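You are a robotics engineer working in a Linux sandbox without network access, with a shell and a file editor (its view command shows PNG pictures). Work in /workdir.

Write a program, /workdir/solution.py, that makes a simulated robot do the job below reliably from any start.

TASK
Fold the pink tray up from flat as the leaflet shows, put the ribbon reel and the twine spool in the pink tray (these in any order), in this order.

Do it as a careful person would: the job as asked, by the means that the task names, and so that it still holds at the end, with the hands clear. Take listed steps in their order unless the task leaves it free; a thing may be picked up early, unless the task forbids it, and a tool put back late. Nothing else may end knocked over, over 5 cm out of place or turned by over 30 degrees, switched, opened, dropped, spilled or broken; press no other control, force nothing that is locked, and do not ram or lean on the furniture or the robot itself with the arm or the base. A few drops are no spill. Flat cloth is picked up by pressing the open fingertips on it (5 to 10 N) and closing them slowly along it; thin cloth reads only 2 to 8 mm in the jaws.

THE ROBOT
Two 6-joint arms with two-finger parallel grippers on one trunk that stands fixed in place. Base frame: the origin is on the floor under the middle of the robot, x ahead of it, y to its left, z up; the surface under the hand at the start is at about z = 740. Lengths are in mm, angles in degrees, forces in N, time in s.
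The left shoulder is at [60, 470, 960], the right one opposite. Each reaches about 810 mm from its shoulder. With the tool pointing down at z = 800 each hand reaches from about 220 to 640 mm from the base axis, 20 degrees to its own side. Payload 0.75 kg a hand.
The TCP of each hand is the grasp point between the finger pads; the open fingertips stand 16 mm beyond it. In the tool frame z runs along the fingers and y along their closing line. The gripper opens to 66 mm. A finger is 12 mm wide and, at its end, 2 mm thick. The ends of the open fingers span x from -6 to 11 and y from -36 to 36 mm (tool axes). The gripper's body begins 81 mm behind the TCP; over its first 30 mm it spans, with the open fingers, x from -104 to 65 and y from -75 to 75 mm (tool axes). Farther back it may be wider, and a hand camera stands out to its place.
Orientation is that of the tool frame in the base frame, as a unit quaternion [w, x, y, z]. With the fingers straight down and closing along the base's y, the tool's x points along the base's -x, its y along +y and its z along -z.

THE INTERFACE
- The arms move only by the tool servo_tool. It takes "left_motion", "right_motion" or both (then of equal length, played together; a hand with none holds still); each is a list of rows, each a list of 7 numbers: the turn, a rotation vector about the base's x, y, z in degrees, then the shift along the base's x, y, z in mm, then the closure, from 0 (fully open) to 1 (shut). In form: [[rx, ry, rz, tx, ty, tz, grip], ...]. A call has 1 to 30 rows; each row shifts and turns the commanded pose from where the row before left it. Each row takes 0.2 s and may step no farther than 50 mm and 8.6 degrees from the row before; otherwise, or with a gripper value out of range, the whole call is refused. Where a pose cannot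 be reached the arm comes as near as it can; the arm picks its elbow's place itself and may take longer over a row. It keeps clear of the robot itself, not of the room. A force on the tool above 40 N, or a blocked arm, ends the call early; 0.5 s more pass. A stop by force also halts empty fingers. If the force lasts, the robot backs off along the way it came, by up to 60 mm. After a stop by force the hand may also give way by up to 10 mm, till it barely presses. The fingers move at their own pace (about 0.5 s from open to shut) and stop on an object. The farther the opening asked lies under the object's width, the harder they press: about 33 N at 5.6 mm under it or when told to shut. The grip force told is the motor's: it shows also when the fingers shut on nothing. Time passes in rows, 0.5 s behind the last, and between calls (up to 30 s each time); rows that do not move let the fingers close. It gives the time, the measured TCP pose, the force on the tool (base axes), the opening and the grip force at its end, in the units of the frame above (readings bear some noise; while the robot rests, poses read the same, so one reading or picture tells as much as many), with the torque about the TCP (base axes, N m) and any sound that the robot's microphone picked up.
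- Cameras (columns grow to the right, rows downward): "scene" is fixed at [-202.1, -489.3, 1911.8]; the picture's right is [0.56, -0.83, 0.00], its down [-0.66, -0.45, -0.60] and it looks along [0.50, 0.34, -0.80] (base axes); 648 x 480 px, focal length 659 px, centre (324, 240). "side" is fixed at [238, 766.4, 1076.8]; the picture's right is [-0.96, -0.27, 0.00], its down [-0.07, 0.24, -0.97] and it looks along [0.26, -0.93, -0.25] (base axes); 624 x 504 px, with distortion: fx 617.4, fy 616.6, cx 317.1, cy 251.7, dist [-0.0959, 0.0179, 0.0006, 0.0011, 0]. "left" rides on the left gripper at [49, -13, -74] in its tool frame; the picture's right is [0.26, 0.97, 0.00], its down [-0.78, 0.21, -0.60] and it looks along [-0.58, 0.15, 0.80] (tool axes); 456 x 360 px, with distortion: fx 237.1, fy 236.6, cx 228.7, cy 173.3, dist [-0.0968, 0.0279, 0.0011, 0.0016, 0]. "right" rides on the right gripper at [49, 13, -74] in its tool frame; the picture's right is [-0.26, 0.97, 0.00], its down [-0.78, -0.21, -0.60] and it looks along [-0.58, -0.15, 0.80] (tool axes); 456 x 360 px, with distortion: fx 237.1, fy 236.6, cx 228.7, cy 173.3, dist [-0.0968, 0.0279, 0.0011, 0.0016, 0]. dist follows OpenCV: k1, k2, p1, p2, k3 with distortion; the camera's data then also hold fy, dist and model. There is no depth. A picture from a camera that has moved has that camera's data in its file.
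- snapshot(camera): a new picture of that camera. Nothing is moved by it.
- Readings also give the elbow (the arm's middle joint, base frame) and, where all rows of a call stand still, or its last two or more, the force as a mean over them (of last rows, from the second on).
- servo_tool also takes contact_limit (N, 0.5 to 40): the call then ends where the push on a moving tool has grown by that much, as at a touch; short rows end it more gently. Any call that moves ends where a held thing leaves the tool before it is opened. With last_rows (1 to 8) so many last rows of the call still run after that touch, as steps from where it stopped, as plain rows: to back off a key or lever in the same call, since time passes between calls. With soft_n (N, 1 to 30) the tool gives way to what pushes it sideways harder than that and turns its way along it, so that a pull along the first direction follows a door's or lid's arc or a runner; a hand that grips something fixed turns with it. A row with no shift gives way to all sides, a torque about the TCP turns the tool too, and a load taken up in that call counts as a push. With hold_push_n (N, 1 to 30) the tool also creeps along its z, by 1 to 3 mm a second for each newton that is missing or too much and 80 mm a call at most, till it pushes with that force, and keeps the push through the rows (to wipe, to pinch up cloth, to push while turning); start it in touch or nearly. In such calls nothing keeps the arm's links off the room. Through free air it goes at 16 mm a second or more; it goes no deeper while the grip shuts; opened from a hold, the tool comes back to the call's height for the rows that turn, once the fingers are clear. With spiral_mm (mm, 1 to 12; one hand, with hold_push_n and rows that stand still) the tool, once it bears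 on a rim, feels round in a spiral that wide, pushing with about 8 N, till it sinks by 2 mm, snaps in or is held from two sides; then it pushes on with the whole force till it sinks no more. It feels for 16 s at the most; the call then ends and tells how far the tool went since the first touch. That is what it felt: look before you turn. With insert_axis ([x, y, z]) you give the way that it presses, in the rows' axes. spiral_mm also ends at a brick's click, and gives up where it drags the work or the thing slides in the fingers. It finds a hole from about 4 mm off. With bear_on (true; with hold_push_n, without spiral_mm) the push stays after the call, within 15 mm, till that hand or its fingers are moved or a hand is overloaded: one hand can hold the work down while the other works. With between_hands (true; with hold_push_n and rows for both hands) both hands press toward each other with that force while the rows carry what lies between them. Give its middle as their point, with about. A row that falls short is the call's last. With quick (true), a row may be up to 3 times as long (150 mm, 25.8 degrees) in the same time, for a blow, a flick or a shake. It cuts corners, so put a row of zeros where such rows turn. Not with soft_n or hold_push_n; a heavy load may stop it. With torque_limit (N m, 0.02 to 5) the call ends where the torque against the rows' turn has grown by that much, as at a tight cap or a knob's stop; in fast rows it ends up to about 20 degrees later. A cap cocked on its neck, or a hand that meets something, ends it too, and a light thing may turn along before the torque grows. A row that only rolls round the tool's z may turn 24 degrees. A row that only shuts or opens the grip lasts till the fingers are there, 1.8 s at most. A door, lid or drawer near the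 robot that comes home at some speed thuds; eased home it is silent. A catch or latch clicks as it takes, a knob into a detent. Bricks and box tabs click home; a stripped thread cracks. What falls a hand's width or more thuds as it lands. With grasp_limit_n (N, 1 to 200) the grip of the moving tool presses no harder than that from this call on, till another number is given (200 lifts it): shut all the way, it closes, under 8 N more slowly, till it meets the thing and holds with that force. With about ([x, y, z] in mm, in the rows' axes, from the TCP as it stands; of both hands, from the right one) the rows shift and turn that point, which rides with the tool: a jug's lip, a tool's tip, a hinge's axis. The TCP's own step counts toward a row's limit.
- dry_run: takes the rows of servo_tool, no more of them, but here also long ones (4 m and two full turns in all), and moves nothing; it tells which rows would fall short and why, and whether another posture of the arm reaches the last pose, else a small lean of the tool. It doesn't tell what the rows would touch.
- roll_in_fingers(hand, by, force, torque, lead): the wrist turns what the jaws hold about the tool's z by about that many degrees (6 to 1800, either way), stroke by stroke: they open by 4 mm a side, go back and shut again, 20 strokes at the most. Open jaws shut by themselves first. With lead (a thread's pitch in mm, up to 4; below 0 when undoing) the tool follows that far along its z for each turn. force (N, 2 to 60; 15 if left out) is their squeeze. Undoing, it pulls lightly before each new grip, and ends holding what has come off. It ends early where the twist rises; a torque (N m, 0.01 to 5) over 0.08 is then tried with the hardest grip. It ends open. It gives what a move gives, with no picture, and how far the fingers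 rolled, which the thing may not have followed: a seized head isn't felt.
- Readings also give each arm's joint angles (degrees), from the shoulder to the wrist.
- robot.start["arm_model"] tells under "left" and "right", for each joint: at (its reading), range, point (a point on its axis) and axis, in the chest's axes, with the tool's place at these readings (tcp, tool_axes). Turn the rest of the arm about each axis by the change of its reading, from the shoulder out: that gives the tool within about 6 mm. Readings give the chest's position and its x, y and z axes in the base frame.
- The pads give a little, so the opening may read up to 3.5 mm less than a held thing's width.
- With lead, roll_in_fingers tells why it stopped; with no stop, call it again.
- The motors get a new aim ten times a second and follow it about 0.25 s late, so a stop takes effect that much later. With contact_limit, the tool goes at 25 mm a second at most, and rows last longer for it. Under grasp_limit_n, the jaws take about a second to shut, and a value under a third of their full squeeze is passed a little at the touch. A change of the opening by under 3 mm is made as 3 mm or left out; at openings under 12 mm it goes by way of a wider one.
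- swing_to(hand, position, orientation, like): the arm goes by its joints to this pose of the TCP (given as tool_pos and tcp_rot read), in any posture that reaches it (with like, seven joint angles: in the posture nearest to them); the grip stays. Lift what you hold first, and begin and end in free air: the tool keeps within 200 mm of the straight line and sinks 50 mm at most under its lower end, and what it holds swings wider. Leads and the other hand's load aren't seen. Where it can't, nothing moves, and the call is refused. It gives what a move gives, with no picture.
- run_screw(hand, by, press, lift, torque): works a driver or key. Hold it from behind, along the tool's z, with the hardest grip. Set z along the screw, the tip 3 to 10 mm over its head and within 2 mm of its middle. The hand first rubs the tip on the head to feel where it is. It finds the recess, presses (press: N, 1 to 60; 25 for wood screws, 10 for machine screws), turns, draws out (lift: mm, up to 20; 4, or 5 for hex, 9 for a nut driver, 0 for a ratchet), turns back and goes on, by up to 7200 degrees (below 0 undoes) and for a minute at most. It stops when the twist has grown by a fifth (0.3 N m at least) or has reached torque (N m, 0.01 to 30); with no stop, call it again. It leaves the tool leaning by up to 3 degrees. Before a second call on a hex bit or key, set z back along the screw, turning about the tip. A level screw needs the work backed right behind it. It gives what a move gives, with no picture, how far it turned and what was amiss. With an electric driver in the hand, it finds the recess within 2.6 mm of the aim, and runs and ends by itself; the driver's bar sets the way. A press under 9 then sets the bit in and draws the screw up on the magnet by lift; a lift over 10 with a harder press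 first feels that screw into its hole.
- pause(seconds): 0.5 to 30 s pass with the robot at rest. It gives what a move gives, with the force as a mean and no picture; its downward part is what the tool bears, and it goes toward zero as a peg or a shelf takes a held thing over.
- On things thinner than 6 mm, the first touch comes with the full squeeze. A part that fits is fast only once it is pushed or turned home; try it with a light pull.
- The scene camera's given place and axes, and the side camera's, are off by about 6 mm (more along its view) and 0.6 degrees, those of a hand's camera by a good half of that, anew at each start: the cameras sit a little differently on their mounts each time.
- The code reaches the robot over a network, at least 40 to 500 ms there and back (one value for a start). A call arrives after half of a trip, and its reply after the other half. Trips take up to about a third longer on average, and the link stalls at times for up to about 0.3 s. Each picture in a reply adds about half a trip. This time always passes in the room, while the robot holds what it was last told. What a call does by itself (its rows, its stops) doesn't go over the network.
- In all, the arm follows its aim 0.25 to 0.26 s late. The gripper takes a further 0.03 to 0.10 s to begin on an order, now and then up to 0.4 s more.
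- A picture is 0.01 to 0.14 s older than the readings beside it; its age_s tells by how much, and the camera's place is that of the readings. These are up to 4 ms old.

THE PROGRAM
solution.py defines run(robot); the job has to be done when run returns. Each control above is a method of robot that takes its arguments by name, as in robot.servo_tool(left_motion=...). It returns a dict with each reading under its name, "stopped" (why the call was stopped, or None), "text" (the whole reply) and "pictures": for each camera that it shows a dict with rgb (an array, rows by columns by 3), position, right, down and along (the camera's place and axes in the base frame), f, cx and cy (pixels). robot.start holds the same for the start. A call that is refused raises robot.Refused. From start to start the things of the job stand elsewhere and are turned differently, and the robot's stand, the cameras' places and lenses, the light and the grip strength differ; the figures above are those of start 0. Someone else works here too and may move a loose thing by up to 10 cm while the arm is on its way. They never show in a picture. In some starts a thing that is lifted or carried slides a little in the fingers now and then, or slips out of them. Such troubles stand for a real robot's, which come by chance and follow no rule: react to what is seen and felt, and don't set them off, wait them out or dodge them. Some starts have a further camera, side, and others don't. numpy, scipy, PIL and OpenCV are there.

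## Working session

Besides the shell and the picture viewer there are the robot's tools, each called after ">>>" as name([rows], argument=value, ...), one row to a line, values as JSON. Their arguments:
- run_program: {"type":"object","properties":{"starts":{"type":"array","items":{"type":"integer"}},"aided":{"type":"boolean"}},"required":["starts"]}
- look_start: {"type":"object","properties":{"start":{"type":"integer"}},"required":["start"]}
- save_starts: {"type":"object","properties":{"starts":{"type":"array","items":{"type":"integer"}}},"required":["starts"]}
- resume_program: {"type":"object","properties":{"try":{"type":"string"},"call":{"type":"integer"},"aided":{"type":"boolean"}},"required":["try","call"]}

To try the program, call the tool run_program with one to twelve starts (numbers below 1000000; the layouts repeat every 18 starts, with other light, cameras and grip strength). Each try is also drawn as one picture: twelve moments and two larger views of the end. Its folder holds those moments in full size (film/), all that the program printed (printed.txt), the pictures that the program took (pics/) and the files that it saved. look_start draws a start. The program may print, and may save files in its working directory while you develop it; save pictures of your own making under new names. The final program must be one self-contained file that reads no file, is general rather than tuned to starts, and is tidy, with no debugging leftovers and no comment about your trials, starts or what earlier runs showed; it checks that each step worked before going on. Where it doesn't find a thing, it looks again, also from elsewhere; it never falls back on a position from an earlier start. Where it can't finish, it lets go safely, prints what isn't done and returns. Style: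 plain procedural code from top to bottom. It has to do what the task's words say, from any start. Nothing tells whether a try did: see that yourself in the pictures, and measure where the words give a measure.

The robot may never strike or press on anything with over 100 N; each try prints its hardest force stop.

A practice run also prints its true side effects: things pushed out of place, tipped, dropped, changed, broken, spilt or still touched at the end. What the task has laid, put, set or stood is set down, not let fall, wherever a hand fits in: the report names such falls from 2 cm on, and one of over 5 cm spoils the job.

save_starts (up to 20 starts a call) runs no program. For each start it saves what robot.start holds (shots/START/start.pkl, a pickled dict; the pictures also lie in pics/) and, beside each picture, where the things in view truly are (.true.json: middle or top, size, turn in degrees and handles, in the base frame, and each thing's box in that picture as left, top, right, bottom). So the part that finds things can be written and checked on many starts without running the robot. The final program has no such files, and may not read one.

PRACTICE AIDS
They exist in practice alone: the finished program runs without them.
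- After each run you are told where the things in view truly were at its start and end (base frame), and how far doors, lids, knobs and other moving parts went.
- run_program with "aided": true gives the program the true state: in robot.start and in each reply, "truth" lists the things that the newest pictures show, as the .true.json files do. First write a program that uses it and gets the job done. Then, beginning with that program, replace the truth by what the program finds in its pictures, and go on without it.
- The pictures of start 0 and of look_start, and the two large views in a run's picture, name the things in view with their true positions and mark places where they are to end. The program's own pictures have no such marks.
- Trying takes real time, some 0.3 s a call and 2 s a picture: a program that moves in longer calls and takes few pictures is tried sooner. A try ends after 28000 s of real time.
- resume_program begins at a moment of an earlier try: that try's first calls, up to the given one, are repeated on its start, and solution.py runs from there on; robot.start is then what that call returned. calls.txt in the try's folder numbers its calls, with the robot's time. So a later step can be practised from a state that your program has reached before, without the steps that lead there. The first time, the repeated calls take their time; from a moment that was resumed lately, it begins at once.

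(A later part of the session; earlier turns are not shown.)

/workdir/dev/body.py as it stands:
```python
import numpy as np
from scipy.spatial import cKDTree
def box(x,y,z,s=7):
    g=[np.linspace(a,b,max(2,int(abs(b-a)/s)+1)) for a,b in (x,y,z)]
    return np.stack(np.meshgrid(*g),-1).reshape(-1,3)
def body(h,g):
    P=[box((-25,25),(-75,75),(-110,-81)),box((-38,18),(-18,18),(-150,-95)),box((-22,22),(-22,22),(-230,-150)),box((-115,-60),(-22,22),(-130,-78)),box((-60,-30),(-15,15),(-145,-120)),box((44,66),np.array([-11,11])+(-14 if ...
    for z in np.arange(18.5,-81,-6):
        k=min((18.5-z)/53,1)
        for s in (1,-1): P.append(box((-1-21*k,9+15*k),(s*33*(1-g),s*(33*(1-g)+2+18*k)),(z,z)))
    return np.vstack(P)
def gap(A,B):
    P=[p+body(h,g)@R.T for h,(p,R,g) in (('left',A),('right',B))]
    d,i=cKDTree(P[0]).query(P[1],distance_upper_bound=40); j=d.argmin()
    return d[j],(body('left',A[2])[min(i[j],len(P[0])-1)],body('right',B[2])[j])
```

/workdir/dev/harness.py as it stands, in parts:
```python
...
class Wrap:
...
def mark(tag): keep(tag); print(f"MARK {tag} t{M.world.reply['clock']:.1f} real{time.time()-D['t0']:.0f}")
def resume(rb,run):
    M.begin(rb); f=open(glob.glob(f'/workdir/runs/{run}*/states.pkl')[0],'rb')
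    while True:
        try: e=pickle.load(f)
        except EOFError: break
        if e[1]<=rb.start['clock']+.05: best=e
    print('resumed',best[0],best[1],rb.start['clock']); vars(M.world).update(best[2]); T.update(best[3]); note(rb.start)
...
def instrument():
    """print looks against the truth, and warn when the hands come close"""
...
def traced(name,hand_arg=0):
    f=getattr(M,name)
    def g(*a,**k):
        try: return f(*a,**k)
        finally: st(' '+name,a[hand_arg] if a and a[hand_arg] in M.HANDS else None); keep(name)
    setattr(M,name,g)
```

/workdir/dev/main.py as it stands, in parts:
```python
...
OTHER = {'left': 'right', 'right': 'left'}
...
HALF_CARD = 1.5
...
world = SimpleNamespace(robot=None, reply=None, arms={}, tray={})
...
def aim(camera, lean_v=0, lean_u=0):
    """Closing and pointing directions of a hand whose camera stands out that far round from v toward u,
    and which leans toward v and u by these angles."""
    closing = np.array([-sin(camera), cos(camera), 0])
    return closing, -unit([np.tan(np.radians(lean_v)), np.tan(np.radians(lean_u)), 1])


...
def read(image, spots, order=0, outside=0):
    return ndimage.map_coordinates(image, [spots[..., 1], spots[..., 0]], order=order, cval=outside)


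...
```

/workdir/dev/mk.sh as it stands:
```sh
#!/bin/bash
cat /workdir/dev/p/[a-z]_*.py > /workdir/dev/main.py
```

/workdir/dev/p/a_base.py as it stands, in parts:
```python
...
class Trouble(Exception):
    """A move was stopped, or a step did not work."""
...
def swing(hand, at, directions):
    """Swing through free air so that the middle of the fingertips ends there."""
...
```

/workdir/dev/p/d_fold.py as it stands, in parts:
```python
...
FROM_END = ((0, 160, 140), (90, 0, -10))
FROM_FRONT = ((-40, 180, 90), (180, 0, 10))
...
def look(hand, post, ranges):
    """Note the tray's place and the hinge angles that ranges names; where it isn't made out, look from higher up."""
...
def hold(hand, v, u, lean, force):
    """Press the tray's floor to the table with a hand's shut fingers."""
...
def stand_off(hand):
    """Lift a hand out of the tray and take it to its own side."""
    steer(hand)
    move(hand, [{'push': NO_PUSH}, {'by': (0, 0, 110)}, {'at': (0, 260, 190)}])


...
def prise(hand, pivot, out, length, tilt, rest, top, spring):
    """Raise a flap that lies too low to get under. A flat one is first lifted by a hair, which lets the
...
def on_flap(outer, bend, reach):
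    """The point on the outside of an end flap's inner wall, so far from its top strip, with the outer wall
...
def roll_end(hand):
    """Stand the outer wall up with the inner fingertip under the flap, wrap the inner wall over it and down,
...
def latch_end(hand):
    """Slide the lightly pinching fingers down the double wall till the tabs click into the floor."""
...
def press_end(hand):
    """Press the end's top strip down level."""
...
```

```bash
cd /workdir; cat dev/p/d_fold.py dev/p/f_run.py
```

```text
# ---------------------------------------------------------------- looking at the tray and moving it

FROM_END = ((0, 160, 140), (90, 0, -10))
FROM_FRONT = ((-40, 180, 90), (180, 0, 10))
NEARLY = dict(zip(POSE, (8, 8, 2, 0.5, 0.5, 3)))


def measure(view, tray, ranges):
    """Fit the tray's place, and the hinges that ranges names, each within its range."""
    for _ in range(2):
        for name, (low, high) in ranges.items():
            trials = [{**tray, name: angle} for angle in np.arange(low, high + 1, 4)]
            tray = max(trials, key=lambda trial: cover(view, trial) - abs(trial[name] - world.tray[name]))
        tray, _, match = fit_tray(view, {**tray, 'z': TABLE, 'pitch': 0, 'roll': 0},
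                                  {**NEARLY, **dict.fromkeys(HINGES, 4), **dict.fromkeys(ranges, 12)}, (16, 10, 6, 4, 3))
    return tray, match


def look(hand, post, ranges):
    """Note the tray's place and the hinge angles that ranges names; where it isn't made out, look from higher up."""
    for rise in (0, 60, 120):
        set_gap(hand, FULL_GAP)
        swing(hand, np.add(post[0], (0, 0, rise)), aim(*post[1]))
        view = take_view(hand)
        tray, match = measure(view, world.tray, ranges)
        if match < 0.6:
            tray, match = max((tray, match), measure(view, search_tray(view, tray), ranges), key=lambda fit: fit[1])
        if match >= 0.5:
            world.tray.update({name: tray[name] for name in ('x', 'y', 'yaw', *ranges)})
            return
    raise Trouble('the tray was not made out')


def drag_tray(x, y):
    """Slide the blank to that place and square to the robot, with both hands pressing on its end flaps."""
    spots = {hand: np.clip(above(hand, 385, SIDE[hand] * 150, 3), (0, 130, 3), (30, 200, 3)) for hand in HANDS}
    for hand in HANDS:
        set_gap(hand, 0)
        swing(hand, spots[hand] + (0, 0, 130), square_aim(hand, 100, 0, 20))
    move_both({hand: [{'at': spots[hand] + (0, 0, 12)}] for hand in HANDS})
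    move_both({hand: [{'at': spots[hand]}, {'push': (0, 0, -11)}] for hand in HANDS}, step=5)
    start, goal = pose_of(world.tray), np.array([x, y, TABLE, 0, 0, 0])
    ways = {}
    for hand in HANDS:
        spot = [*spots[hand] * (1, SIDE[hand], 1), 1]
        path = [above(hand, *(pose_matrix(pose) @ spot)[:2], 3) for pose in np.linspace(start, goal, 7)]
        pull = (path[-1] - path[0]) * 7 / max(np.linalg.norm(path[-1] - path[0]), 8)
        ways[hand] = [{'at': point, 'push': pull - (0, 0, 11)} for point in path]
    move_both(ways, step=10)
    world.tray.update(zip(POSE, goal))
    move_both({hand: [{'push': NO_PUSH}, {'by': (0, 0, 110)}, {'at': (0, 260, 190), 'gap': FULL_GAP}] for hand in HANDS})


def bring_tray(x, y):
    """Drag the blank till it is seen to lie at that place, square to the robot."""
    for _ in range(4):
        look('right', FROM_END, {})
        if abs(world.tray['x'] - x) < 8 and abs(world.tray['y'] - y) < 10 and abs(world.tray['yaw']) < 3:
            return
        drag_tray(x, y)
    raise Trouble('the blank did not slide into place')


def hold(hand, v, u, lean, force):
    """Press the tray's floor to the table with a hand's shut fingers."""
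    set_gap(hand, 0)
    swing(hand, (v, u, 140), aim(270, 0, lean))
    steer(hand, -1)
    move(hand, [{'at': (v, u, 12)}])
    move(hand, [{'at': (v, u, 3)}, {'push': (0, 0, -force)}], step=5)


def stand_off(hand):
    """Lift a hand out of the tray and take it to its own side."""
    steer(hand)
    move(hand, [{'push': NO_PUSH}, {'by': (0, 0, 110)}, {'at': (0, 260, 190)}])


# ---------------------------------------------------------------- the side walls

def spokes(out, angle):
    """The directions along and across a flap that lay toward out and is raised by that angle."""
    up = np.array([0, 0, 1])
    return out * cos(angle) + up * sin(angle), up * cos(angle) - out * sin(angle)


def bending(angle, rest):
    """A crease's moment, as the degrees of pure springing that would give as much: it yields from some 13 degrees on."""
    return min(angle - rest, 0.44 * angle + 7.3)


def nudge(hand, pivot, out, length, tilt, rest, top, spring):
    """Press a fingertip against a low flap's edge, carry that up by friction, and let it spring back."""
    height, press = length * sin(rest), 7.5

    def edge(angle):
        along, across = spokes(out, angle)
        return pivot + length * along - HALF_CARD * across - min(height, 12) * spokes(out, 90 - tilt)[0]

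    first, down = edge(rest), np.array([0, 0, -4.0 * (height < 12)])
    move(hand, [{'at': first + 6 * out + (0, 0, 8)}])
    way = [{'at': first + 4 * out + (0, 0, 3)}, {'at': first + 4 * out}, {'push': down},
           {'at': first + 2 * out, 'push': down - 2 * out}, {'at': first - out, 'push': down - 4 * out},
           {'push': down - press * out}, {'push': 1.7 * down - press * out}, {}, {'push': -press * out}]
    for angle in np.linspace(rest, top, min(int((top - rest) / 1.5), 26) + 1)[1:]:
        along, across = spokes(out, angle)
        way.append({'at': edge(angle), 'push': spring * bending(angle, rest) / length * across - press * along})
    work(hand, way)
    work(hand, [{'push': NO_PUSH}, {'by': 2 * along}, {'by': (3 + top / 4) * along}])


def prise(hand, pivot, out, length, tilt, rest, top, spring):
    """Raise a flap that lies too low to get under. A flat one is first lifted by a hair, which lets the
    fingertip reach below its edge."""
    steer(hand, 4, out)
    if rest < 4:
        rest = 0
        nudge(hand, pivot, out, length, tilt, rest, 6.5, spring)
    nudge(hand, pivot, out, length, tilt, rest, top, spring)
    move(hand, [{'by': (0, 0, 50)}])


def wall_aim(side, angle):
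    """The aim of the hand that pushes a side wall which stands at that angle."""
    return aim(90, side * np.interp(angle, (40, 130), (11, 30)), np.interp(angle, (30, 90), (0, 20)))


def sweep_wall(hand, side, u, top, seconds):
    """Push a side wall round to that angle with the outer fingertip, and keep it there so long."""
    out, rest = np.array([side, 0, 0]), world.tray['wall', side]
    pivot = np.array([side * WALL_HINGE, u, HALF_CARD])

    def pushing(angle, moment):
        along, across = spokes(out, angle)
        pointing = wall_aim(side, angle)[1] * (1, 0, 1)
        tip = pivot + WALL_HEIGHT * along - HALF_CARD * across + 12 * (unit(pointing) if angle < 74 else -along)
        press = np.interp(angle, (rest, rest + 5), (2, 5)) * np.interp(angle, (40, 70), (1, 0))
        return {'at': tip, 'aim': wall_aim(side, angle),
                'push': 4.5 * moment / np.interp(angle, (70, 90), (58, 46.5)) * across - press * along}

    way = [pushing(angle, bending(angle, rest)) for angle in np.linspace(rest, top, int((top - rest) / 3) + 2)]
    swing(hand, way[0]['at'] - 25 * out + (0, 0, 90), way[0]['aim'])
    steer(hand, 4, out)
    move(hand, [{'at': way[0]['at'] + 10 * out + (0, 0, 30)}, {'at': way[0]['at'] + 8 * out}])
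    work(hand, way)
    world.reply = world.robot.pause(seconds=seconds)
    work(hand, [pushing(angle, max(angle - 90, 0)) for angle in np.arange(top - 6, 71, -6)])
    move(hand, [{'by': (0, 0, 70)}])


def wall_hinges(side, hand):
    return {('wall', side): (-4, 120), ('ear', side, hand): (-60, 20)}


def fold_wall(side):
    """Fold a side wall well past upright, so that it springs back to about upright."""
    hand, name, out = 'right', ('wall', side), np.array([side, 0, 0])
    look(hand, FROM_END, wall_hinges(side, hand))
    stand_off(hand)
    u = 92 if side == FAR else 40 + world.tray['y']
    hold('left', -25 * side, 40 - u, 25, 19)
    for _ in range(7):
        look(hand, FROM_END, wall_hinges(side, hand))
        rest = max(world.tray[name], 0)
        if rest > 82:
            stand_off(hand)
            stand_off('left')
            return
        if rest > 11:
            sweep_wall(hand, side, u, 150, 30)
            world.tray[name] = 88
        else:
            swing(hand, (side * 100, u, 90), wall_aim(side, 0))
            prise(hand, np.array([side * WALL_HINGE, u, HALF_CARD]), out, WALL_HEIGHT, 11, rest, rest + 44, 4.5)
    raise Trouble('a side wall did not stay up')


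def fold_ear(hand, side):
    """Take an ear between the fingers, fold it well past square, and keep it there a while."""
    name, out = ('ear', side, hand), np.array([side, 0, 0])
    along, across = spokes(out, world.tray['wall', side])
    pivot = np.array([side * WALL_HINGE, EAR_HINGE, HALF_CARD]) + 35 * along

    def forking(angle):
        ear = np.array([0, cos(angle), 0]) + sin(angle) * across
        camera = min(180 - side * (90 - angle), 295)
        return {'at': pivot + 46 * ear, 'aim': aim(camera, *(8 * np.interp(angle, (90, 150), (0, 1)) * -ear[:2]))}

    rest = world.tray[name]
    set_gap(hand, 46)
    swing(hand, forking(rest)['at'] + (0, 0, 90), forking(rest)['aim'])
    move(hand, [forking(rest)])
    move(hand, [{**forking(max(rest, 0)), 'gap': 20}])
    set_gap(hand, 8)
    move(hand, [forking(angle) for angle in np.linspace(max(rest, 0), 156, 27)[1:]])
    world.reply = world.robot.pause(seconds=12)
    move(hand, [forking(angle) for angle in np.linspace(156, 86, 11)[1:]])
    set_gap(hand, 25)
    move(hand, [{'by': (0, 0, 80)}])
    world.tray[name] = 82


def fold_ears(hand):
    """Fold in both ears of a hand's end, while the other hand holds the tray."""
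    ranges = {**wall_hinges(FAR, hand), **wall_hinges(NEAR, hand)}
    look(hand, FROM_END, ranges)
    stand_off(hand)
    hold(OTHER[hand], 0, 62, 12, 14)
    for side in (FAR, NEAR):
        look(hand, FROM_END, wall_hinges(side, hand))
        fold_ear(hand, side)
    look(hand, FROM_END, {('wall', FAR): (60, 110), ('wall', NEAR): (60, 110)})
    stand_off(hand)
    stand_off(OTHER[hand])


# ---------------------------------------------------------------- the ends

def on_flap(outer, bend, reach):
    """The point on the outside of an end flap's inner wall, so far from its top strip, with the outer wall
    at that angle and the inner wall bent so much further."""
    out = np.array([0, 1, 0])
    along, across = spokes(out, outer + bend)
    return (np.array([0, OUTER_HINGE, HALF_CARD]) + (TOP_HINGE - OUTER_HINGE) * spokes(out, outer)[0]
            + (INNER_HINGE - TOP_HINGE) * spokes(out, outer + bend / 2)[0] + reach * along - HALF_CARD * across)


def end_aim(tilt):
    return aim(180, np.interp(tilt, (-20, 13), (-12, 0)), tilt)


def roll_end(hand):
    """Stand the outer wall up with the inner fingertip under the flap, wrap the inner wall over it and down,
    and end with both between the fingers."""
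    tray, aside = world.tray, np.array([-12, 0, 0])
    outer, bend = tray['outer', hand], tray['top', hand] + tray['inner', hand]
    way = []
    for part in np.linspace(0, 1, 25):
        raised, bent = outer + (92 - outer) * part, bend + (58 - bend) * part
        tilt = np.interp(raised, (30, 92), (40, 20))
        tip = on_flap(raised, bent, 33) if raised + bent > 110 - tilt else on_flap(raised, bent, 57) - 24 * spokes(np.array([0, 1, 0]), 110 - tilt)[0]
        way.append({'at': np.maximum(tip + aside, (-99, 0, 3)), 'aim': end_aim(tilt), 'gap': np.interp(raised, (45, 85), (0, 59))})
    way += [{'at': on_flap(92, bent, 33) + aside, 'aim': end_aim(np.interp(bent, (58, 135), (20, 3)))} for bent in (66, 74, 82, 90)]
    for bent in (100, 110, 120, 128, 135, 142, 150, 158, 165, 170, 175, 180):
        tip = on_flap(90, bent, np.interp(bent, (90, 120), (33, 42))) + (0, 0, np.interp(bent, (120, 160), (0, 3)))
        tilt = np.interp(bent, (90, 150), (13, -20))
        gap = (110.5 - tip[1]) * cos(tilt) + np.radians(max(-tilt, 0)) * (61 - tip[2]) - 1
        way.append({'at': tip + aside, 'aim': end_aim(tilt), 'gap': np.clip(gap, 0, 59)})
    set_gap(hand, 0)
    swing(hand, way[0]['at'] + (0, 25, 90), way[0]['aim'])
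    steer(hand, 4, (0, -1, 0))
    move(hand, [{'at': way[0]['at'] + (0, 25, 20)}, {'at': way[0]['at'] + (0, 20, 0)}])
    work(hand, way[:25], 8)
    work(hand, way[25:32])
    for first in (32, 35, 37, 39):
        work(hand, way[first:first + (3 if first == 32 else 2)])
    set_gap(hand, 0)


def latch_end(hand):
    """Slide the lightly pinching fingers down the double wall till the tabs click into the floor."""
    heard = ''
    for grip in (6, 6, 6, 12, 20):
        set_gap(hand, 0, grasp_limit_n=grip)
        heard += move(hand, [{'by': (0, 0, -4)}], 2)
        if 'click' in heard:
            break
    set_gap(hand, 36, grasp_limit_n=200)
    move(hand, [{'by': (0, -25, 70)}])
    return heard


def press_end(hand):
    """Press the end's top strip down level."""
    set_gap(hand, 0)
    swing(hand, (0, 103, 110), aim(90, 0, 5))
    move(hand, [{'at': (0, 103, 72)}])
    heard = move(hand, [{'at': (0, 103, 61)}, {'push': (0, 0, -22)}], 5)
    return heard + move(hand, [{'push': NO_PUSH}, {'by': (0, 0, 50)}])


def fold_end(hand):
    """Roll an end flap over the ears and lock its tabs in the floor."""
    inner = ('inner', hand)
    look(hand, FROM_END, {})
    stand_off(hand)
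    hold(OTHER[hand], 25, 50, 15, 14)
    for _ in range(4):
        look(hand, FROM_FRONT, {inner: (0, 80)})
        rest = max(world.tray[inner], 0)
        if rest > 15:
            break
        swing(hand, (-12, 205, 100), aim(180, 0, 20))
        prise(hand, np.array([-12, 170, HALF_CARD]), np.array([0, 1, 0]), 60.1, 20, rest, 72, 1.5)
    else:
        raise Trouble('an end flap did not come up')
    roll_end(hand)
    print('latch', latch_end(hand))
    print('press', press_end(hand))
    world.tray.update({('outer', hand): 90, ('top', hand): 90, inner: 90})
    look(hand, FROM_END, {('outer', hand): (0, 100)})
    stand_off(hand)
    stand_off(OTHER[hand])


# ---------------------------------------------------------------- the job

def begin(robot):
    world.robot, world.reply = robot, robot.start
    world.tray = {**dict(zip(POSE, (400, 0, TABLE, 0, 0, 0))), **dict.fromkeys(HINGES, 0)}
    for hand in HANDS:
        joints = read_joints(hand)
        place, rotation = forward(hand, joints)[:2]
        world.arms[hand] = SimpleNamespace(errors=np.zeros(12), joints=joints, place=place, rotation=rotation, push=np.zeros(3),
                                           sent=(place, rotation), gap=FULL_GAP, tip_x=4, finger=0, balance=None,
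                                           brightest=0, fingertips=None)
```

```bash
cd /workdir; cat solution.py; echo -----; cat dev/harness.py; echo -----; cat dev/offline.py; echo ----; cat dev/rep.py
```

```text
import sys; sys.path.insert(0,'/workdir/dev')
from harness import *
def run(robot):
    M.begin(Wrap(robot)); w=M.world; series=[]; instrument()
    for n in ('fold_ear','roll_end','latch_end','press_end'): traced(n)
    try:
        for h in M.HANDS: M.park(h); M.take_view(h)
        M.calibrate(M.FIRST_LOOKS,series)
        M.drag_tray(335,-20); M.bring_tray(335,-20); M.park('right')
        M.calibrate(M.CLOSE_LOOKS,series); mark('cal2')
        M.fold_wall(M.FAR); mark('far')
        M.bring_tray(385,-20)
        M.fold_wall(M.NEAR); mark('near')
        M.bring_tray(350,-10); mark('drag3')
        M.fold_ears('right'); M.fold_ears('left'); mark('ears')
        M.fold_end('left'); mark('end1'); M.fold_end('right'); mark('end2')
    except M.Trouble as e: print('TROUBLE',e); import traceback; print([f.name for f in traceback.extract_tb(e.__traceback__)])
    print('\n'*1+'.'*1)
-----
"""Dev wrapper: logs replies and program state so that any call can be resumed or studied."""
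import sys, pickle, glob, re, copy, time, numpy as np
sys.path.insert(0,'/workdir/dev')
import main as M
np.set_printoptions(precision=1,suppress=True,linewidth=220)
T={}; D={'n':0,'t0':time.time()}
class Wrap:
    def __init__(s,rb): s.rb=rb; s.start=rb.start; s.Refused=rb.Refused; note(rb.start)
    def __getattr__(s,name):
        def call(**kw):
            keep('pre') if name=='snapshot' else None
            r=getattr(s.rb,name)(**kw); note(r)
            if name=='snapshot':
                D['n']+=1; c=kw['camera']
                pickle.dump(dict(pic=r['pictures'][c],cam=c,reply={k:v for k,v in M.world.reply.items() if k not in('truth','pictures')},truth=dict(T),arms=M.world.arms,tray=M.world.tray),open(f"v{D['n']:03d}.pkl",'wb'))
            else:
                with open('replies.pkl','ab') as f: pickle.dump((name,{k:v for k,v in r.items() if k not in('truth','pictures')},dict(T),M.world.arms,M.world.tray),f)
                if r.get('heard'): print('  heard',r['heard'])
                if r.get('stopped'): print('  STOP',r['stopped'][:110])
            return r
        return call
def note(r):
    for t in r.get('truth',[]): T[t['name'].replace('pink tray ','')]=t
def keep(tag):
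    w=M.world
    with open('states.pkl','ab') as f: pickle.dump((tag,w.reply['clock'],{k:v for k,v in vars(w).items() if k not in('robot','reply')},dict(T)),f)
def mark(tag): keep(tag); print(f"MARK {tag} t{M.world.reply['clock']:.1f} real{time.time()-D['t0']:.0f}")
def resume(rb,run):
    M.begin(rb); f=open(glob.glob(f'/workdir/runs/{run}*/states.pkl')[0],'rb')
    while True:
        try: e=pickle.load(f)
        except EOFError: break
        if e[1]<=rb.start['clock']+.05: best=e
    print('resumed',best[0],best[1],rb.start['clock']); vars(M.world).update(best[2]); T.update(best[3]); note(rb.start)
def true_tray(T=T):
    if 'pink tray' not in T: return {}
    t=T['pink tray']; flip=t['yaw']<0; o={'x':t['centre'][0],'y':t['centre'][1],'yaw':t['yaw']+(90 if flip else -90)}
    sd={'right':'left','left':'right'} if not flip else {'right':'right','left':'left'}; fb={'front':1,'back':-1} if not flip else {'front':-1,'back':1}
    for n,t in T.items():
        if 'now' not in t: continue
        k=n.split()
        if k[1]=='wall' and k[0] in fb: o['wall',fb[k[0]]]=t['now']
        elif k[-1]=='ear': o['ear',fb[k[1]],sd[k[0]]]=t['now']
        else: o[{'outer':'outer','wall':'top','inner':'inner'}[k[1]],sd[k[0]]]=t['now']
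    return o
def short(n): return n if isinstance(n,str) else ''.join({1:'f',-1:'n'}.get(p) or (p[0].upper() if p in M.HANDS else p[0]) for p in n)
def show(tray,names=None): return ' '.join(f'{short(n)}={tray[n]:.0f}' for n in (names or tray) if n in tray and (names or abs(tray[n])>=.6))
def st(tag='',hand=None):
    w=M.world; s=f"{tag} t{w.reply['clock']:.0f} "+show(true_tray())
    if hand:
        a=w.arms[hand]; p,R=M.forward(hand,M.read_joints(hand)+a.errors[:6])[:2]; o,A=M.own_axes(hand); k=M.tip_offset(hand)
        s+=f" |{hand[0]} {(A.T@(p+R@k-o)).round()} e{(A.T@(p+R@k-a.place-a.rotation@k)).round()} F{(A.T@w.reply[hand+'_contact_force']).round()} g{w.reply[hand+'_finger_gap']:.0f}"
    print(re.sub(r'\.([ \]])',r'\1',re.sub(r'\[ +','[',re.sub(r' +',' ',s))))

import body
def instrument():
    """print looks against the truth, and warn when the hands come close"""
    look=M.look; measure=M.measure; last={}
    def measure2(v,t,r):
        o=measure(v,t,r); last['m']=o[1]; last['t']=o[0]; return o
    def look2(hand,post,ranges):
        look(hand,post,ranges); t=true_tray(); w=M.world.tray
        print(f" look v{D['n']} t{M.world.reply['clock']:.0f} m{last['m']:.2f} z{last['t']['z']-740:.1f} ",' '.join(f"{short(n)}={w[n]:.0f}/{t.get(n,np.nan):.0f}" for n in ('x','y','yaw',*ranges)),'|',show({k:v for k,v in t.items() if k not in('x','y','yaw',*ranges)}))
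    M.look=look2; M.measure=measure2
    row=M.row; mb=M.move_both; close={}
    def row2(hand,state,rot):
        o=row(hand,state,rot); close.setdefault(hand,[]).append((M.world.arms[hand].place,rot,1-state[3]/66))
        q=M.world.arms[hand].joints
        if (q<M.JOINT_LOW+3).any() or (q>M.JOINT_HIGH-3).any() or q[4]<12: last['q']=(hand,q)
        return o
    def mb2(ways,step=30,**kw):
        close.clear(); last.pop('q',None)
        try: return mb(ways,step,**kw)
        finally:
            t=time.process_time()
            if 'q' in last: print('  JOINT',*last['q'])
            if close and not D.get('fast'):
                n=min(len(v) for v in close.values()); worst=(99,)
                for i in sorted({n-1,n//2}):
                    P=[close[h][i] if h in close else (M.world.arms[h].place,M.world.arms[h].rotation,1-M.world.arms[h].gap/66) for h in M.HANDS]
                    if np.linalg.norm(P[0][0]-P[1][0])<260: worst=min(worst,body.gap(*P),key=lambda e:e[0])
                if worst[0]<10: print('  CLOSE',round(worst[0]),*worst[1])
    M.row=row2; M.move_both=mb2
def traced(name,hand_arg=0):
    f=getattr(M,name)
    def g(*a,**k):
        try: return f(*a,**k)
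        finally: st(' '+name,a[hand_arg] if a and a[hand_arg] in M.HANDS else None); keep(name)
    setattr(M,name,g)
-----
import sys; sys.path.insert(0,'/workdir/dev')
from harness import *
import cv2
def loadview(f,arms=None):
    d=pickle.load(open(f,'rb')); h=d['cam']
    class RB:
        def snapshot(s,camera): return {'pictures':{h:d['pic']}}
    M.world.robot=RB(); M.world.reply=d['reply']; M.world.arms=arms or d['arms']; M.world.tray=d['tray']
    return M.take_view(h),d
def draw(v,tray,k=1.5):
    im=cv2.resize(v.rgb[...,::-1].clip(0,255).astype(np.uint8),None,fx=k,fy=k,interpolation=cv2.INTER_CUBIC)
    P=M.sample_points(v,tray,M.RIMS)
    for a in M.pixels(v,P[P[:,2]>25]):
        if abs(a).max()<3000: cv2.circle(im,tuple(((a+.5)*k).astype(int)),1,(255,0,0),-1)
    for a in M.find_edges(v,tray,3)[1]: cv2.circle(im,tuple(((a+.5)*k).astype(int)),1,(0,255,0),-1)
    return im
def sheet(ims,cols,f='/workdir/tmp/a.png'):
    ims=list(ims)
    while len(ims)%cols: ims.append(ims[0]*0)
    cv2.imwrite(f,np.vstack([np.hstack(ims[i:i+cols]) for i in range(0,len(ims),cols)]))
----
import sys; sys.path.insert(0,'/workdir/dev')
from harness import *
run,t0,t1=sys.argv[1],float(sys.argv[2]),float(sys.argv[3])
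f=open(glob.glob(f'/workdir/runs/{run}/replies.pkl')[0],'rb')
while True:
    try: name,r,t,arms,tray=pickle.load(f)
    except EOFError: break
    if not t0<=r['clock']<=t1: continue
    s=f"{name[:5]} {r['clock']:.1f} {show(true_tray(t))}"
    for h in sys.argv[4:] or M.HANDS:
        a=arms[h]; p,R=M.forward(h,np.delete(r[h+'_joint angles'],2)+a.errors[:6])[:2]; k=[a.tip_x,a.finger*(a.gap/2+1),18.5]
        s+=f" |{h[0]} {(p+R@k-[0,0,740]).round()} e{(p+R@k-a.place-a.rotation@k).round()} F{np.round(r[h+'_contact_force'])} g{r[h+'_finger_gap']:.0f}"
    print(re.sub(r'\.([ \]])',r'\1',re.sub(r'\[ +','[',re.sub(r' +',' ',s))),*[l for l in r['text'].split('\n') if re.search('short|reach|stopped|heard',l)])
```

```bash
cd /workdir; for s in 1 9 4; do echo == $s; tail -22 runs/049_start$s/printed.txt; grep -n snapshot runs/049_start$s/calls.txt | tail -6; done; sed -n 1,200p dev/fold.py | grep -n "def " 
```

```text
== 1
 look v44 t356 m0.80 z0.1  x=351/351 y=-10/-13 yaw=-0/0 wf=92/92 efR=-30/-30 | enL=-27 wn=91 enR=-27 efL=-30
 fold_ear t388 x=351 y=-13 enL=-27 wn=91 enR=-27 efR=90 efL=-30 wf=85 |r [19 107 114] e[-0 -1 -1] F[-1 1 -5] g25
 look v45 t391 m0.76 z0.4  x=351/351 y=-11/-13 yaw=0/0 wn=91/91 enR=-28/-27 | enL=-27 efR=90 efL=-30 wf=85
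 fold_ear t426 x=351 y=-13 enL=-27 wn=84 enR=88 efR=90 efL=-30 wf=85 |r [-20 108 116] e[-0 -0 -0] F[-1 -1 -4] g25
 look v46 t429 m0.69 z1.3  x=350/351 y=-11/-13 yaw=0/0 wf=85/85 wn=85/84 | enL=-27 enR=88 efR=90 efL=-30
 look v47 t440 m0.90 z-1.1  x=350/351 y=-12/-13 yaw=0/0 wf=84/85 efL=-31/-30 wn=84/84 enL=-28/-27 | enR=88 efR=90
 look v48 t452 m0.93 z-1.1  x=351/351 y=-13/-13 yaw=0/0 wf=84/85 efL=-31/-30 | enL=-27 wn=84 enR=88 efR=90
 fold_ear t484 x=350 y=-13 enL=-27 wn=84 enR=88 efR=90 efL=90 wf=81 |l [24 108 120] e[0 0 -1] F[0 -1 -4] g26
 look v49 t487 m0.88 z-0.3  x=351/350 y=-12/-13 yaw=0/0 wn=84/84 enL=-28/-27 | enR=88 efR=90 efL=90 wf=81
  JOINT left [ 59.3  24.8 111.5  -0.   43.7 174.3]
 fold_ear t521 x=350 y=-13 enL=87 wn=84 enR=88 efR=90 efL=90 wf=81 |l [-22 109 122] e[2 0 1] F[1 -0 -4] g26
 look v50 t525 m0.88 z0.5  x=351/350 y=-12/-13 yaw=0/0 wf=81/81 wn=84/84 | enL=87 enR=88 efR=90 efL=90
MARK ears t531.6 real624
 look v51 t533 m0.85 z-0.9  x=350/350 y=-12/-13 yaw=0/0 | enL=87 wn=84 enR=88 efR=90 efL=90 wf=81
 look v52 t543 m0.95 z0.7  x=349/350 y=-13/-13 yaw=-0/0 iL=-1/0 | enL=87 wn=84 enR=88 efR=90 efL=90 wf=81
 look v53 t565 m0.89 z0.1  x=349/349 y=-12/-14 yaw=0/0 iL=-0/0 | enL=87 oL=9 wn=84 enR=88 efR=90 efL=90 wf=81
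 look v54 t588 m0.84 z-0.0  x=347/348 y=-12/-14 yaw=1/1 iL=-1/0 | enL=87 oL=12 wn=84 enR=88 efR=90 efL=90 wf=81
 look v55 t610 m0.94 z0.0  x=346/347 y=-12/-14 yaw=1/1 iL=-0/0 | enL=87 oL=13 wn=84 enR=88 efR=90 efL=90 wf=81
TROUBLE an end flap did not come up
['run', 'fold_end']

.
238:238 524.6 s snapshot
242:242 532.7 s snapshot
248:248 542.7 s snapshot
259:259 565.0 s snapshot
270:270 587.7 s snapshot
281:281 610.2 s snapshot
== 9
 fold_ear t400 x=346 y=-10 yaw=1 efR=89 enR=-30 enL=-30 wn=92 wf=83 efL=-28 |r [20 106 115] e[-0 -2 -0] F[0 -0 -4] g25
 look v44 t404 m0.82 z-0.1  x=353/346 y=-9/-10 yaw=-0/1 wn=91/92 enR=-30/-30 | efR=89 enL=-30 wf=83 efL=-28
  JOINT right [ 57.2  22.5 115.    0.   42.5 172.5]
 fold_ear t440 x=346 y=-10 yaw=1 efR=89 enR=89 enL=-30 wn=85 wf=83 efL=-28 |r [-20 106 116] e[-1 -2 1] F[0 -1 -3] g25
 look v45 t443 m0.79 z0.4  x=352/346 y=-9/-10 yaw=-0/1 wf=83/83 wn=85/85 | efR=89 enR=89 enL=-30 efL=-28
 look v46 t455 m0.95 z-0.9  x=353/346 y=-10/-10 yaw=0/1 wf=83/83 efL=-28/-28 wn=85/85 enL=-30/-30 | efR=89 enR=89
 look v47 t469 m0.92 z0.1  x=352/346 y=-9/-9 yaw=0/1 wf=83/83 efL=-28/-28 | efR=89 enR=89 enL=-30 wn=85
 fold_ear t503 x=346 y=-9 yaw=1 efR=89 enR=89 enL=-30 wn=85 wf=81 efL=90 |l [26 108 122] e[1 -1 0] F[0 -1 -4] g25
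 look v48 t506 m0.86 z-0.3  x=353/346 y=-9/-9 yaw=0/1 wn=85/85 enL=-30/-30 | efR=89 enR=89 wf=81 efL=90
  JOINT left [ 59.1  24.6 111.8  -0.   43.6 174.1]
 fold_ear t542 x=346 y=-9 yaw=1 efR=89 enR=89 enL=88 wn=84 wf=81 efL=90 |l [-22 109 120] e[1 1 0] F[0 -1 -5] g25
 look v49 t546 m0.78 z0.1  x=353/346 y=-9/-9 yaw=0/1 wf=82/81 wn=85/84 | efR=89 enR=89 enL=88 efL=90
MARK ears t553.2 real652
 look v50 t554 m0.88 z-0.5  x=352/346 y=-9/-9 yaw=-0/1 | efR=89 enR=89 enL=88 wn=84 wf=81 efL=90
 look v51 t565 m0.94 z0.7  x=352/346 y=-9/-9 yaw=-0/1 iL=-1/0 | efR=89 enR=89 enL=88 wn=84 wf=81 efL=90
 look v52 t590 m0.89 z1.5  x=352/345 y=-10/-9 yaw=0/1 iL=4/-0 | efR=89 enR=89 oL=7 enL=88 wn=84 wf=81 tL=5 efL=90
 look v53 t607 m0.97 z1.6  x=351/345 y=-10/-9 yaw=1/1 iL=5/0 | efR=89 enR=89 oL=9 enL=88 wn=84 wf=81 tL=5 efL=90
 look v54 t624 m0.86 z0.5  x=351/344 y=-9/-8 yaw=1/1 iL=5/0 | efR=89 enR=89 oL=11 enL=88 wn=84 wf=81 tL=5 efL=90
TROUBLE an end flap did not come up
['run', 'fold_end']

.
228:228 545.8 s snapshot
232:232 554.6 s snapshot
238:238 565.3 s snapshot
249:249 589.9 s snapshot
257:257 607.2 s snapshot
265:265 624.6 s snapshot
== 4
 look v44 t403 m0.84 z0.3  x=352/348 y=-10/-14 yaw=0/0 wf=90/90 efR=-26/-26 | efL=-26 enL=-29 wn=91 enR=-29
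 fold_ear t438 x=348 y=-14 efL=-26 wf=83 enL=-29 wn=91 enR=-29 efR=88 |r [22 108 118] e[2 0 2] F[1 0 -4] g25
 look v45 t441 m0.80 z-0.3  x=355/348 y=-10/-14 yaw=-0/0 wn=91/91 enR=-29/-29 | efL=-26 wf=83 enL=-29 efR=88
 fold_ear t478 x=348 y=-15 efL=-26 wf=83 enL=-29 wn=84 enR=87 efR=88 |r [-20 106 114] e[-0 -2 -1] F[-0 2 -4] g25
 look v46 t482 m0.78 z0.2  x=353/348 y=-9/-15 yaw=0/0 wf=83/83 wn=84/84 | efL=-26 enL=-29 enR=87 efR=88
 look v47 t494 m0.94 z-0.9  x=353/348 y=-11/-15 yaw=0/0 wf=83/83 efL=-26/-26 wn=83/84 enL=-29/-29 | enR=87 efR=88
 look v48 t508 m0.96 z-1.1  x=353/348 y=-10/-15 yaw=0/0 wf=83/83 efL=-26/-26 | enL=-29 wn=84 enR=87 efR=88
 fold_ear t542 x=348 y=-15 efL=89 wf=83 enL=-29 wn=84 enR=87 efR=88 |l [26 107 121] e[1 -1 -1] F[-1 -0 -4] g25
 look v49 t546 m0.91 z-0.6  x=353/348 y=-11/-15 yaw=0/0 wn=83/84 enL=-29/-29 | efL=89 wf=83 enR=87 efR=88
  JOINT left [ 59.3  24.9 111.4  -0.   43.6 174.8]
 fold_ear t582 x=348 y=-15 efL=89 wf=83 enL=90 wn=84 enR=87 efR=88 |l [-27 110 119] e[-2 1 -3] F[0 0 -4] g25
 look v50 t586 m0.87 z0.1  x=353/348 y=-11/-15 yaw=0/0 wf=83/83 wn=84/84 | efL=89 enL=90 enR=87 efR=88
MARK ears t594.1 real693
 look v51 t595 m0.88 z-0.1  x=353/348 y=-10/-15 yaw=0/0 | efL=89 wf=83 enL=90 wn=84 enR=87 efR=88
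 look v52 t607 m0.87 z0.4  x=353/349 y=-11/-15 yaw=0/0 iL=-1/0 | efL=89 wf=83 enL=90 wn=84 enR=87 efR=88
 look v53 t631 m0.89 z1.5  x=351/347 y=-14/-17 yaw=1/0 iL=-1/-0 | efL=89 oL=9 wf=83 enL=90 wn=84 enR=87 efR=88
 look v54 t656 m0.86 z0.7  x=351/346 y=-13/-17 yaw=1/1 iL=-0/0 | efL=89 oL=12 wf=83 enL=90 wn=84 enR=87 efR=88
 look v55 t681 m0.85 z1.2  x=349/345 y=-13/-17 yaw=1/1 iL=-0/0 | efL=89 oL=14 wf=83 enL=90 wn=84 enR=87 efR=88
TROUBLE an end flap did not come up
['run', 'fold_end']

.
238:238 586.4 s snapshot
242:242 595.6 s snapshot
248:248 606.8 s snapshot
259:259 631.6 s snapshot
270:270 656.6 s snapshot
281:281 681.3 s snapshot
4:def sind(a): return np.sin(np.radians(a))
5:def cosd(a): return np.cos(np.radians(a))
6:def tand(a): return np.tan(np.radians(a))
7:def settip(h,x,side=0):
9:def grip(h,g):
11:def sideof(R,d): return np.sign(R[:,1]@V(*d))
12:def hold(k,x,y,tilt=25,P=P):
16:def unhold(k):
18:def both(h,ws,step=6):
20:def mom(a): return min(a,.44*a+7.3)
21:def nudge(h,R,d,at,hinge,L,a0,to,N,K,tilt,rate=1.5):
24:    def pt(u,z): return W(*(at+d*u+up*z))
25:    def edge(a): return pt(hinge+L*cosd(a)+1.5*sind(a)-o*sind(tilt),1.5+L*sind(a)-1.5*cosd(a)-o*cosd(tilt))
26:    def frc(a,n,t): return V(*(-d*(n*cosd(a)+t*sind(a))+up*(t*cosd(a)-n*sind(a))))
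32:def wall(s,h,lean=0,tilt=8,N=10,K=4.5,top=156):
35:    def Rt(t,l=20): return frm([g,0,0],[-s*tand(t),-g*tand(l),-1])
36:    def pt(a,y,r,o=0): return W(s*(66.4+r*cosd(a)+o*sind(a)),y,1.5+r*sind(a)-o*cosd(a))
37:    def frc(a,n,t): return V(-s*(n*cosd(a)+t*sind(a)),0,-n*sind(a)+t*cosd(a))
55:def ear(s,h,top=158,r=40,zt=34,th=84):
57:    def pose(a,dz=0):
67:def chain(o,c,r):
70:def endlift(h,tilt=20):
79:def roll(h,r=33,rf=42,up=3,tf=-20):
81:    def Rt(t): R=frm([0,g,0],[0,-g*tand(t),-1]); return R if R[0,0]<0 else R@Rz(180)
82:    def p(q): return W(0,g*q[0],max(q[1],3))
91:    def fin(c):
98:def rt(h,t): g=SG[h]; R=frm([0,g,0],[0,-g*tand(t),-1]); return R if R[0,0]<0 else R@Rz(180)
99:def drag(goal,u=130):
110:def refold(s,h,tops,K=4.5,dwell=0):
113:    def Rt(t,l=20): return frm([g,0,0],[-s*tand(t),-g*tand(l),-1])
114:    def pt(a,y,r,o=0): return W(s*(66.4+r*cosd(a)+o*sind(a)),y,1.5+r*sind(a)-o*cosd(a))
115:    def frc(a,n,t): return V(-s*(n*cosd(a)+t*sind(a)),0,-n*sind(a)+t*cosd(a))
```

```bash
cd /workdir; sed -n 64,130p dev/fold.py; ls runs/040*; cat runs/040*/printed.txt | tail -40; ls runs/040*/solution.py 2>/dev/null
```

```text
        go(**{h:[wp(*pose(a)) for a in np.linspace(lo,hi,10)[1:]]}); st(f'ear{hi}',[h])
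    go(**{h:[wp(*pose(a)) for a in np.linspace(top,85,10)[1:]]}); grip(h,1-25/66)
    go(**{h:[wp(d=V(0,0,80))]}); st('eardone',[])
def chain(o,c,r):
    e=lambda a:np.array([cosd(a),sind(a)])
    return np.array([108.2,1.5])+58*e(o)+6.9*e(o+c/2)+r*e(o+c)+1.5*e(o+c-90)
def endlift(h,tilt=20):
    g=SG[h]; K='L' if g>0 else 'R'; fix()
    R=frm([0,g,0],[0,-g*tand(tilt),-1]); R=R if R[0,0]<0 else R@Rz(180)
    grip(h,0); settip(h,4,sideof(R,[0,g,0])); swing(h,W(0,g*236,110),R)
    for i in range(3):
        A=angles(); a0=max(A[K+'t']+A[K+'i']+2*A[K+'o'],0)
        if a0>15: break
        fix(); nudge(h,R,[0,g,0],Z3,170,60.1,a0,72,6,1.5,tilt,rate=3)
    go(**{h:wp(d=V(0,g*10,50))})
def roll(h,r=33,rf=42,up=3,tf=-20):
    g=SG[h]; K='L' if g>0 else 'R'; fix(); A=angles(); o0,c0=A[K+'o'],A[K+'t']+A[K+'i']
    def Rt(t): R=frm([0,g,0],[0,-g*tand(t),-1]); return R if R[0,0]<0 else R@Rz(180)
    def p(q): return W(0,g*q[0],max(q[1],3))
    grip(h,1); settip(h,4,sideof(Rt(40),[0,-g,0])); ws=[]
    for k in np.linspace(0,1,25):
        o=o0+(92-o0)*k; c=c0+(58-c0)*k; t=np.interp(o,[30,92],[40,20])
        q=chain(o,c,r) if o+c>110-t else chain(o,c,57)-(57-r)*np.array([sind(t-20),cosd(t-20)])
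        ws.append(wp(p(q),Rt(t),g=np.interp(o,[45,85],[1,.1])))
    go(**{h:[wp(ws[0]['p']+V(0,g*25,20),Rt(40)),wp(ws[0]['p']+V(0,g*20,0))]})
    both(h,ws,8); st('up',[h])
    both(h,[wp(p(chain(92,c,r)),Rt(np.interp(c,[58,135],[20,3]))) for c in (66,74,82,90)]); st('c90',[h])
    def fin(c):
        q=chain(90,c,np.interp(c,[90,120],[r,rf]))+[0,np.interp(c,[120,160],[0,up])]; t=np.interp(c,[90,150],[13,tf])
        gap=(110.5-q[0])*cosd(t)+max(-t,0)*np.radians(1)*(61-q[1])-1
        return wp(p(q),Rt(t),g=float(np.clip(1-gap/66,.1,1)))
    for cs in ((100,110,120),(128,135,142),(150,158),(165,170),(175,180)):
        both(h,[fin(c) for c in cs]); st(f'c{cs[-1]}',[h])
    grip(h,1); st('shut',[h])
def rt(h,t): g=SG[h]; R=frm([0,g,0],[0,-g*tand(t),-1]); return R if R[0,0]<0 else R@Rz(180)
def drag(goal,u=130):
    fix(); c,F,yaw=frame()
    for h in H: settip(h,9); swing(h,W(0,SG[h]*u,110),T(-SG[h]*80,20))
    go(**{h:[wp(g=1.),wp(W(0,SG[h]*u,12))] for h in H})
    go(**{h:[wp(W(0,SG[h]*u,3)),wp(f=V(0,0,-3))] for h in H},step=5)
    ways={h:[] for h in H}; d=unit(goal-c)*1.5
    for k in np.linspace(0,1,7)[1:]:
        for h in H:
            r=Rz(-yaw*k); ways[h].append(wp(c+(goal-c)*k+r@F@[0,SG[h]*u,3],r@S.a[h].R,f=V(0,0,-3)+d))
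    go(**ways,step=10); st('dragged')
    go(**{h:[wp(f=np.zeros(3)),wp(d=V(0,0,110))] for h in H}); fix()
def refold(s,h,tops,K=4.5,dwell=0):
    k=OT[h]; g=SG[h]; key='f' if s>0 else 'n'; fix()
    y=max(-90,-85-frame()[0][1]); hold(k,-s*30,y+40,P=16)
    def Rt(t,l=20): return frm([g,0,0],[-s*tand(t),-g*tand(l),-1])
    def pt(a,y,r,o=0): return W(s*(66.4+r*cosd(a)+o*sind(a)),y,1.5+r*sind(a)-o*cosd(a))
    def frc(a,n,t): return V(-s*(n*cosd(a)+t*sind(a)),0,-n*sind(a)+t*cosd(a))
    R=Rt(20); grip(h,0); settip(h,9,sideof(R,[s,0,0]))
    swing(h,pt(65,y,46.5)+[0,0,70],R); go(**{h:wp(pt(65,y,46.5))})
    for top,dw in tops:
        a0=angles()[key]
        both(h,[wp(pt(a,y,46.5,1.5),Rt(np.interp(a,[80,130],[20,30])),f=frc(a,0,K*max(a-a0,0)/46.5)) for a in np.linspace(72,top,25)]); st(f'fold{top}',[h])
        if dw: upd(S.rb.pause(seconds=dw)); st('dwell',[h])
        both(h,[wp(pt(a,y,46.5,1.5),Rt(np.interp(a,[80,130],[20,30])),f=frc(a,0,K*max(a-90,0)/46.5)) for a in np.linspace(top-6,66,15)]); st('rest',[])
    go(**{h:[wp(d=V(0,0,70)),wp(d=V(0,g*130,0))]}); unhold(k); st('done',[])
calls.txt
film
film.png
pics
printed.txt
snap001_side.pkl
solution.py
states.pkl
up t368 @384,-24,741 y-94 Ri=18 Ro=90 Rt=39 eLf=-41 eLn=-23 eRf=90 eRn=90 f=83 n=82 |r [3 -74 86] e[3.5 0.6 3 ] F[-3 -6 3] g58.8
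c90 t370 @384,-24,741 y-94 Ri=21 Ro=90 Rt=62 eLf=-41 eLn=-23 eRf=90 eRn=92 f=83 n=82 |r [4 -67 69] e[4.4 1.3 4.1] F[-4 -6 4] g58.8
c120 t372 @384,-24,741 y-94 Ri=29 Ro=91 Rt=83 eLf=-41 eLn=-23 eRf=92 eRn=95 f=84 n=84 |r [5 -65 47] e[4.9 -0.1 3.8] F[-4 -9 4] g45.0
c142 t373 @384,-24,741 y-94 Ri=39 Ro=90 Rt=93 eLf=-41 eLn=-23 eRf=91 eRn=92 f=85 n=85 |r [5 -73 36] e[5.3 1.4 5.1] F[-3 -7 5] g42.0
c158 t375 @384,-24,741 y-94 Ri=42 Ro=90 Rt=98 eLf=-41 eLn=-23 eRf=90 eRn=90 f=86 n=86 |r [5 -79 34] e[4.5 4.9 9 ] F[6 8 0] g36.6
c170 t376 @384,-24,741 y-94 Ri=56 Ro=90 Rt=99 eLf=-41 eLn=-23 eRf=90 eRn=90 f=86 n=86 |r [4 -88 30] e[3.9 4.9 8.3] F[4 8 0] g29.4
c180 t377 @384,-24,741 y-94 Ri=70 Ro=90 Rt=91 eLf=-41 eLn=-23 eRf=90 eRn=90 f=86 n=86 |r [4 -92 32] e[4 7.5 11.3] F[5 10 4] g24.6
shut t379 @385,-24,741 y-94 Ri=111 Ro=90 Rt=69 eLf=-41 eLn=-23 eRf=90 eRn=90 f=86 n=86 |r [4 -97 33] e[4.1 2.7 12.4] F[-5 -7 10] g13.8
light t380 @385,-24,741 y-94 Ri=107 Ro=90 Rt=73 eLf=-41 eLn=-23 eRf=90 eRn=90 f=86 n=86 |r [4 -97 33] e[4.4 3.2 12.8] F[-3 -4 8] g14.4
7.4
HEARD heard: click, click
down t382 @385,-24,741 y-94 Ri=101 Ro=90 Rt=80 eLf=-41 eLn=-23 eRf=90 eRn=90 f=86 n=86 |r [5 -97 32] e[4.8 3.1 15 ] F[-4 -6 12] g15.0 heard: click, click
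down t384 @385,-24,741 y-94 Ri=100 Ro=90 Rt=80 eLf=-41 eLn=-23 eRf=90 eRn=90 f=87 n=86 |r [5 -97 28] e[5.1 2.4 16 ] F[-3 -4 13] g15.6
down t385 @385,-24,741 y-94 Ri=100 Ro=90 Rt=80 eLf=-41 eLn=-23 eRf=90 eRn=90 f=87 n=87 |r [6 -98 25] e[5.7 2.1 16.1] F[-2 -4 14] g16.8
open t387 @385,-24,741 y-94 Ri=99 Ro=90 Rt=80 eLf=-41 eLn=-23 eRf=90 eRn=90 f=88 n=88 |r [4 -97 15] e[4.2 2.8 6.8] F[0 -0 3] g36.6
rolled t388 @385,-24,741 y-94 Ri=99 Ro=90 Rt=80 eLf=-41 eLn=-23 eRf=90 eRn=90 f=88 n=88
runs/040_start9/solution.py
```

```bash
cd /workdir; python3 - <<'E'
import re
p='dev/p/d_fold.py'; s=open(p).read()
old=s[s.index("def fold_end(hand):"):]
new='''def flap_height(hand):
    """How high the free edge of an end flap stands over the table."""
    return on_flap(world.tray['outer', hand], world.tray['top', hand] + world.tray['inner', hand], 57)[2]


def fold_end(hand):
    """Roll an end flap over the ears and lock its tabs in the floor."""
    look(hand, FROM_END, {})
    stand_off(hand)
    hold(OTHER[hand], 25, 50, 15, 14)
    for _ in range(4):
        look(hand, FROM_FRONT, {('outer', hand): (0, 40), ('top', hand): (0, 60)})
        if flap_height(hand) > 13:
            break
        swing(hand, (-12, 205, 100), aim(180, 0, 20))
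        rest = np.degrees(max(flap_height(hand), 0) / 60)
        prise(hand, np.array([-12, 170, HALF_CARD]), np.array([0, 1, 0]), 60.1, 20, rest, 72, 1.5)
    else:
        raise Trouble('an end flap did not come up')
    roll_end(hand)
    print('latch', latch_end(hand))
    print('press', press_end(hand))
    world.tray.update({('outer', hand): 90, ('top', hand): 90, ('inner', hand): 90})
    look(hand, FROM_END, {('outer', hand): (0, 100)})
    stand_off(hand)
    stand_off(OTHER[hand])
'''
s=s.replace(old,new).replace("camera = min(180 - side * (90 - angle), 295)","camera = min(180 - side * (90 - angle), 285)")
open(p,'w').write(s)
E
dev/mk.sh; cat > solution.py <<'E'
import sys; sys.path.insert(0,'/workdir/dev')
from harness import *
def run(robot):
    resume(Wrap(robot),'049_start1'); w=M.world; instrument()
    for n in ('work','roll_end','latch_end','press_end'): traced(n)
    try:
        M.look('left', M.FROM_END, {}) if 0 else None
        M.fold_end('left'); mark('end1'); M.fold_end('right'); mark('end2')
    except M.Trouble as e: print('TROUBLE',e); import traceback; print([f.name for f in traceback.extract_tb(e.__traceback__)])
    print('\n'*1+'.'*1)
E
sed -n 236,243p runs/049_start1/calls.txt
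```

```text
236 522.6 s servo_tool
237 524.6 s swing_to
238 524.6 s snapshot
239 527.6 s servo_tool
240 531.6 s servo_tool
241 532.7 s swing_to
242 532.7 s snapshot
243 535.8 s servo_tool
```

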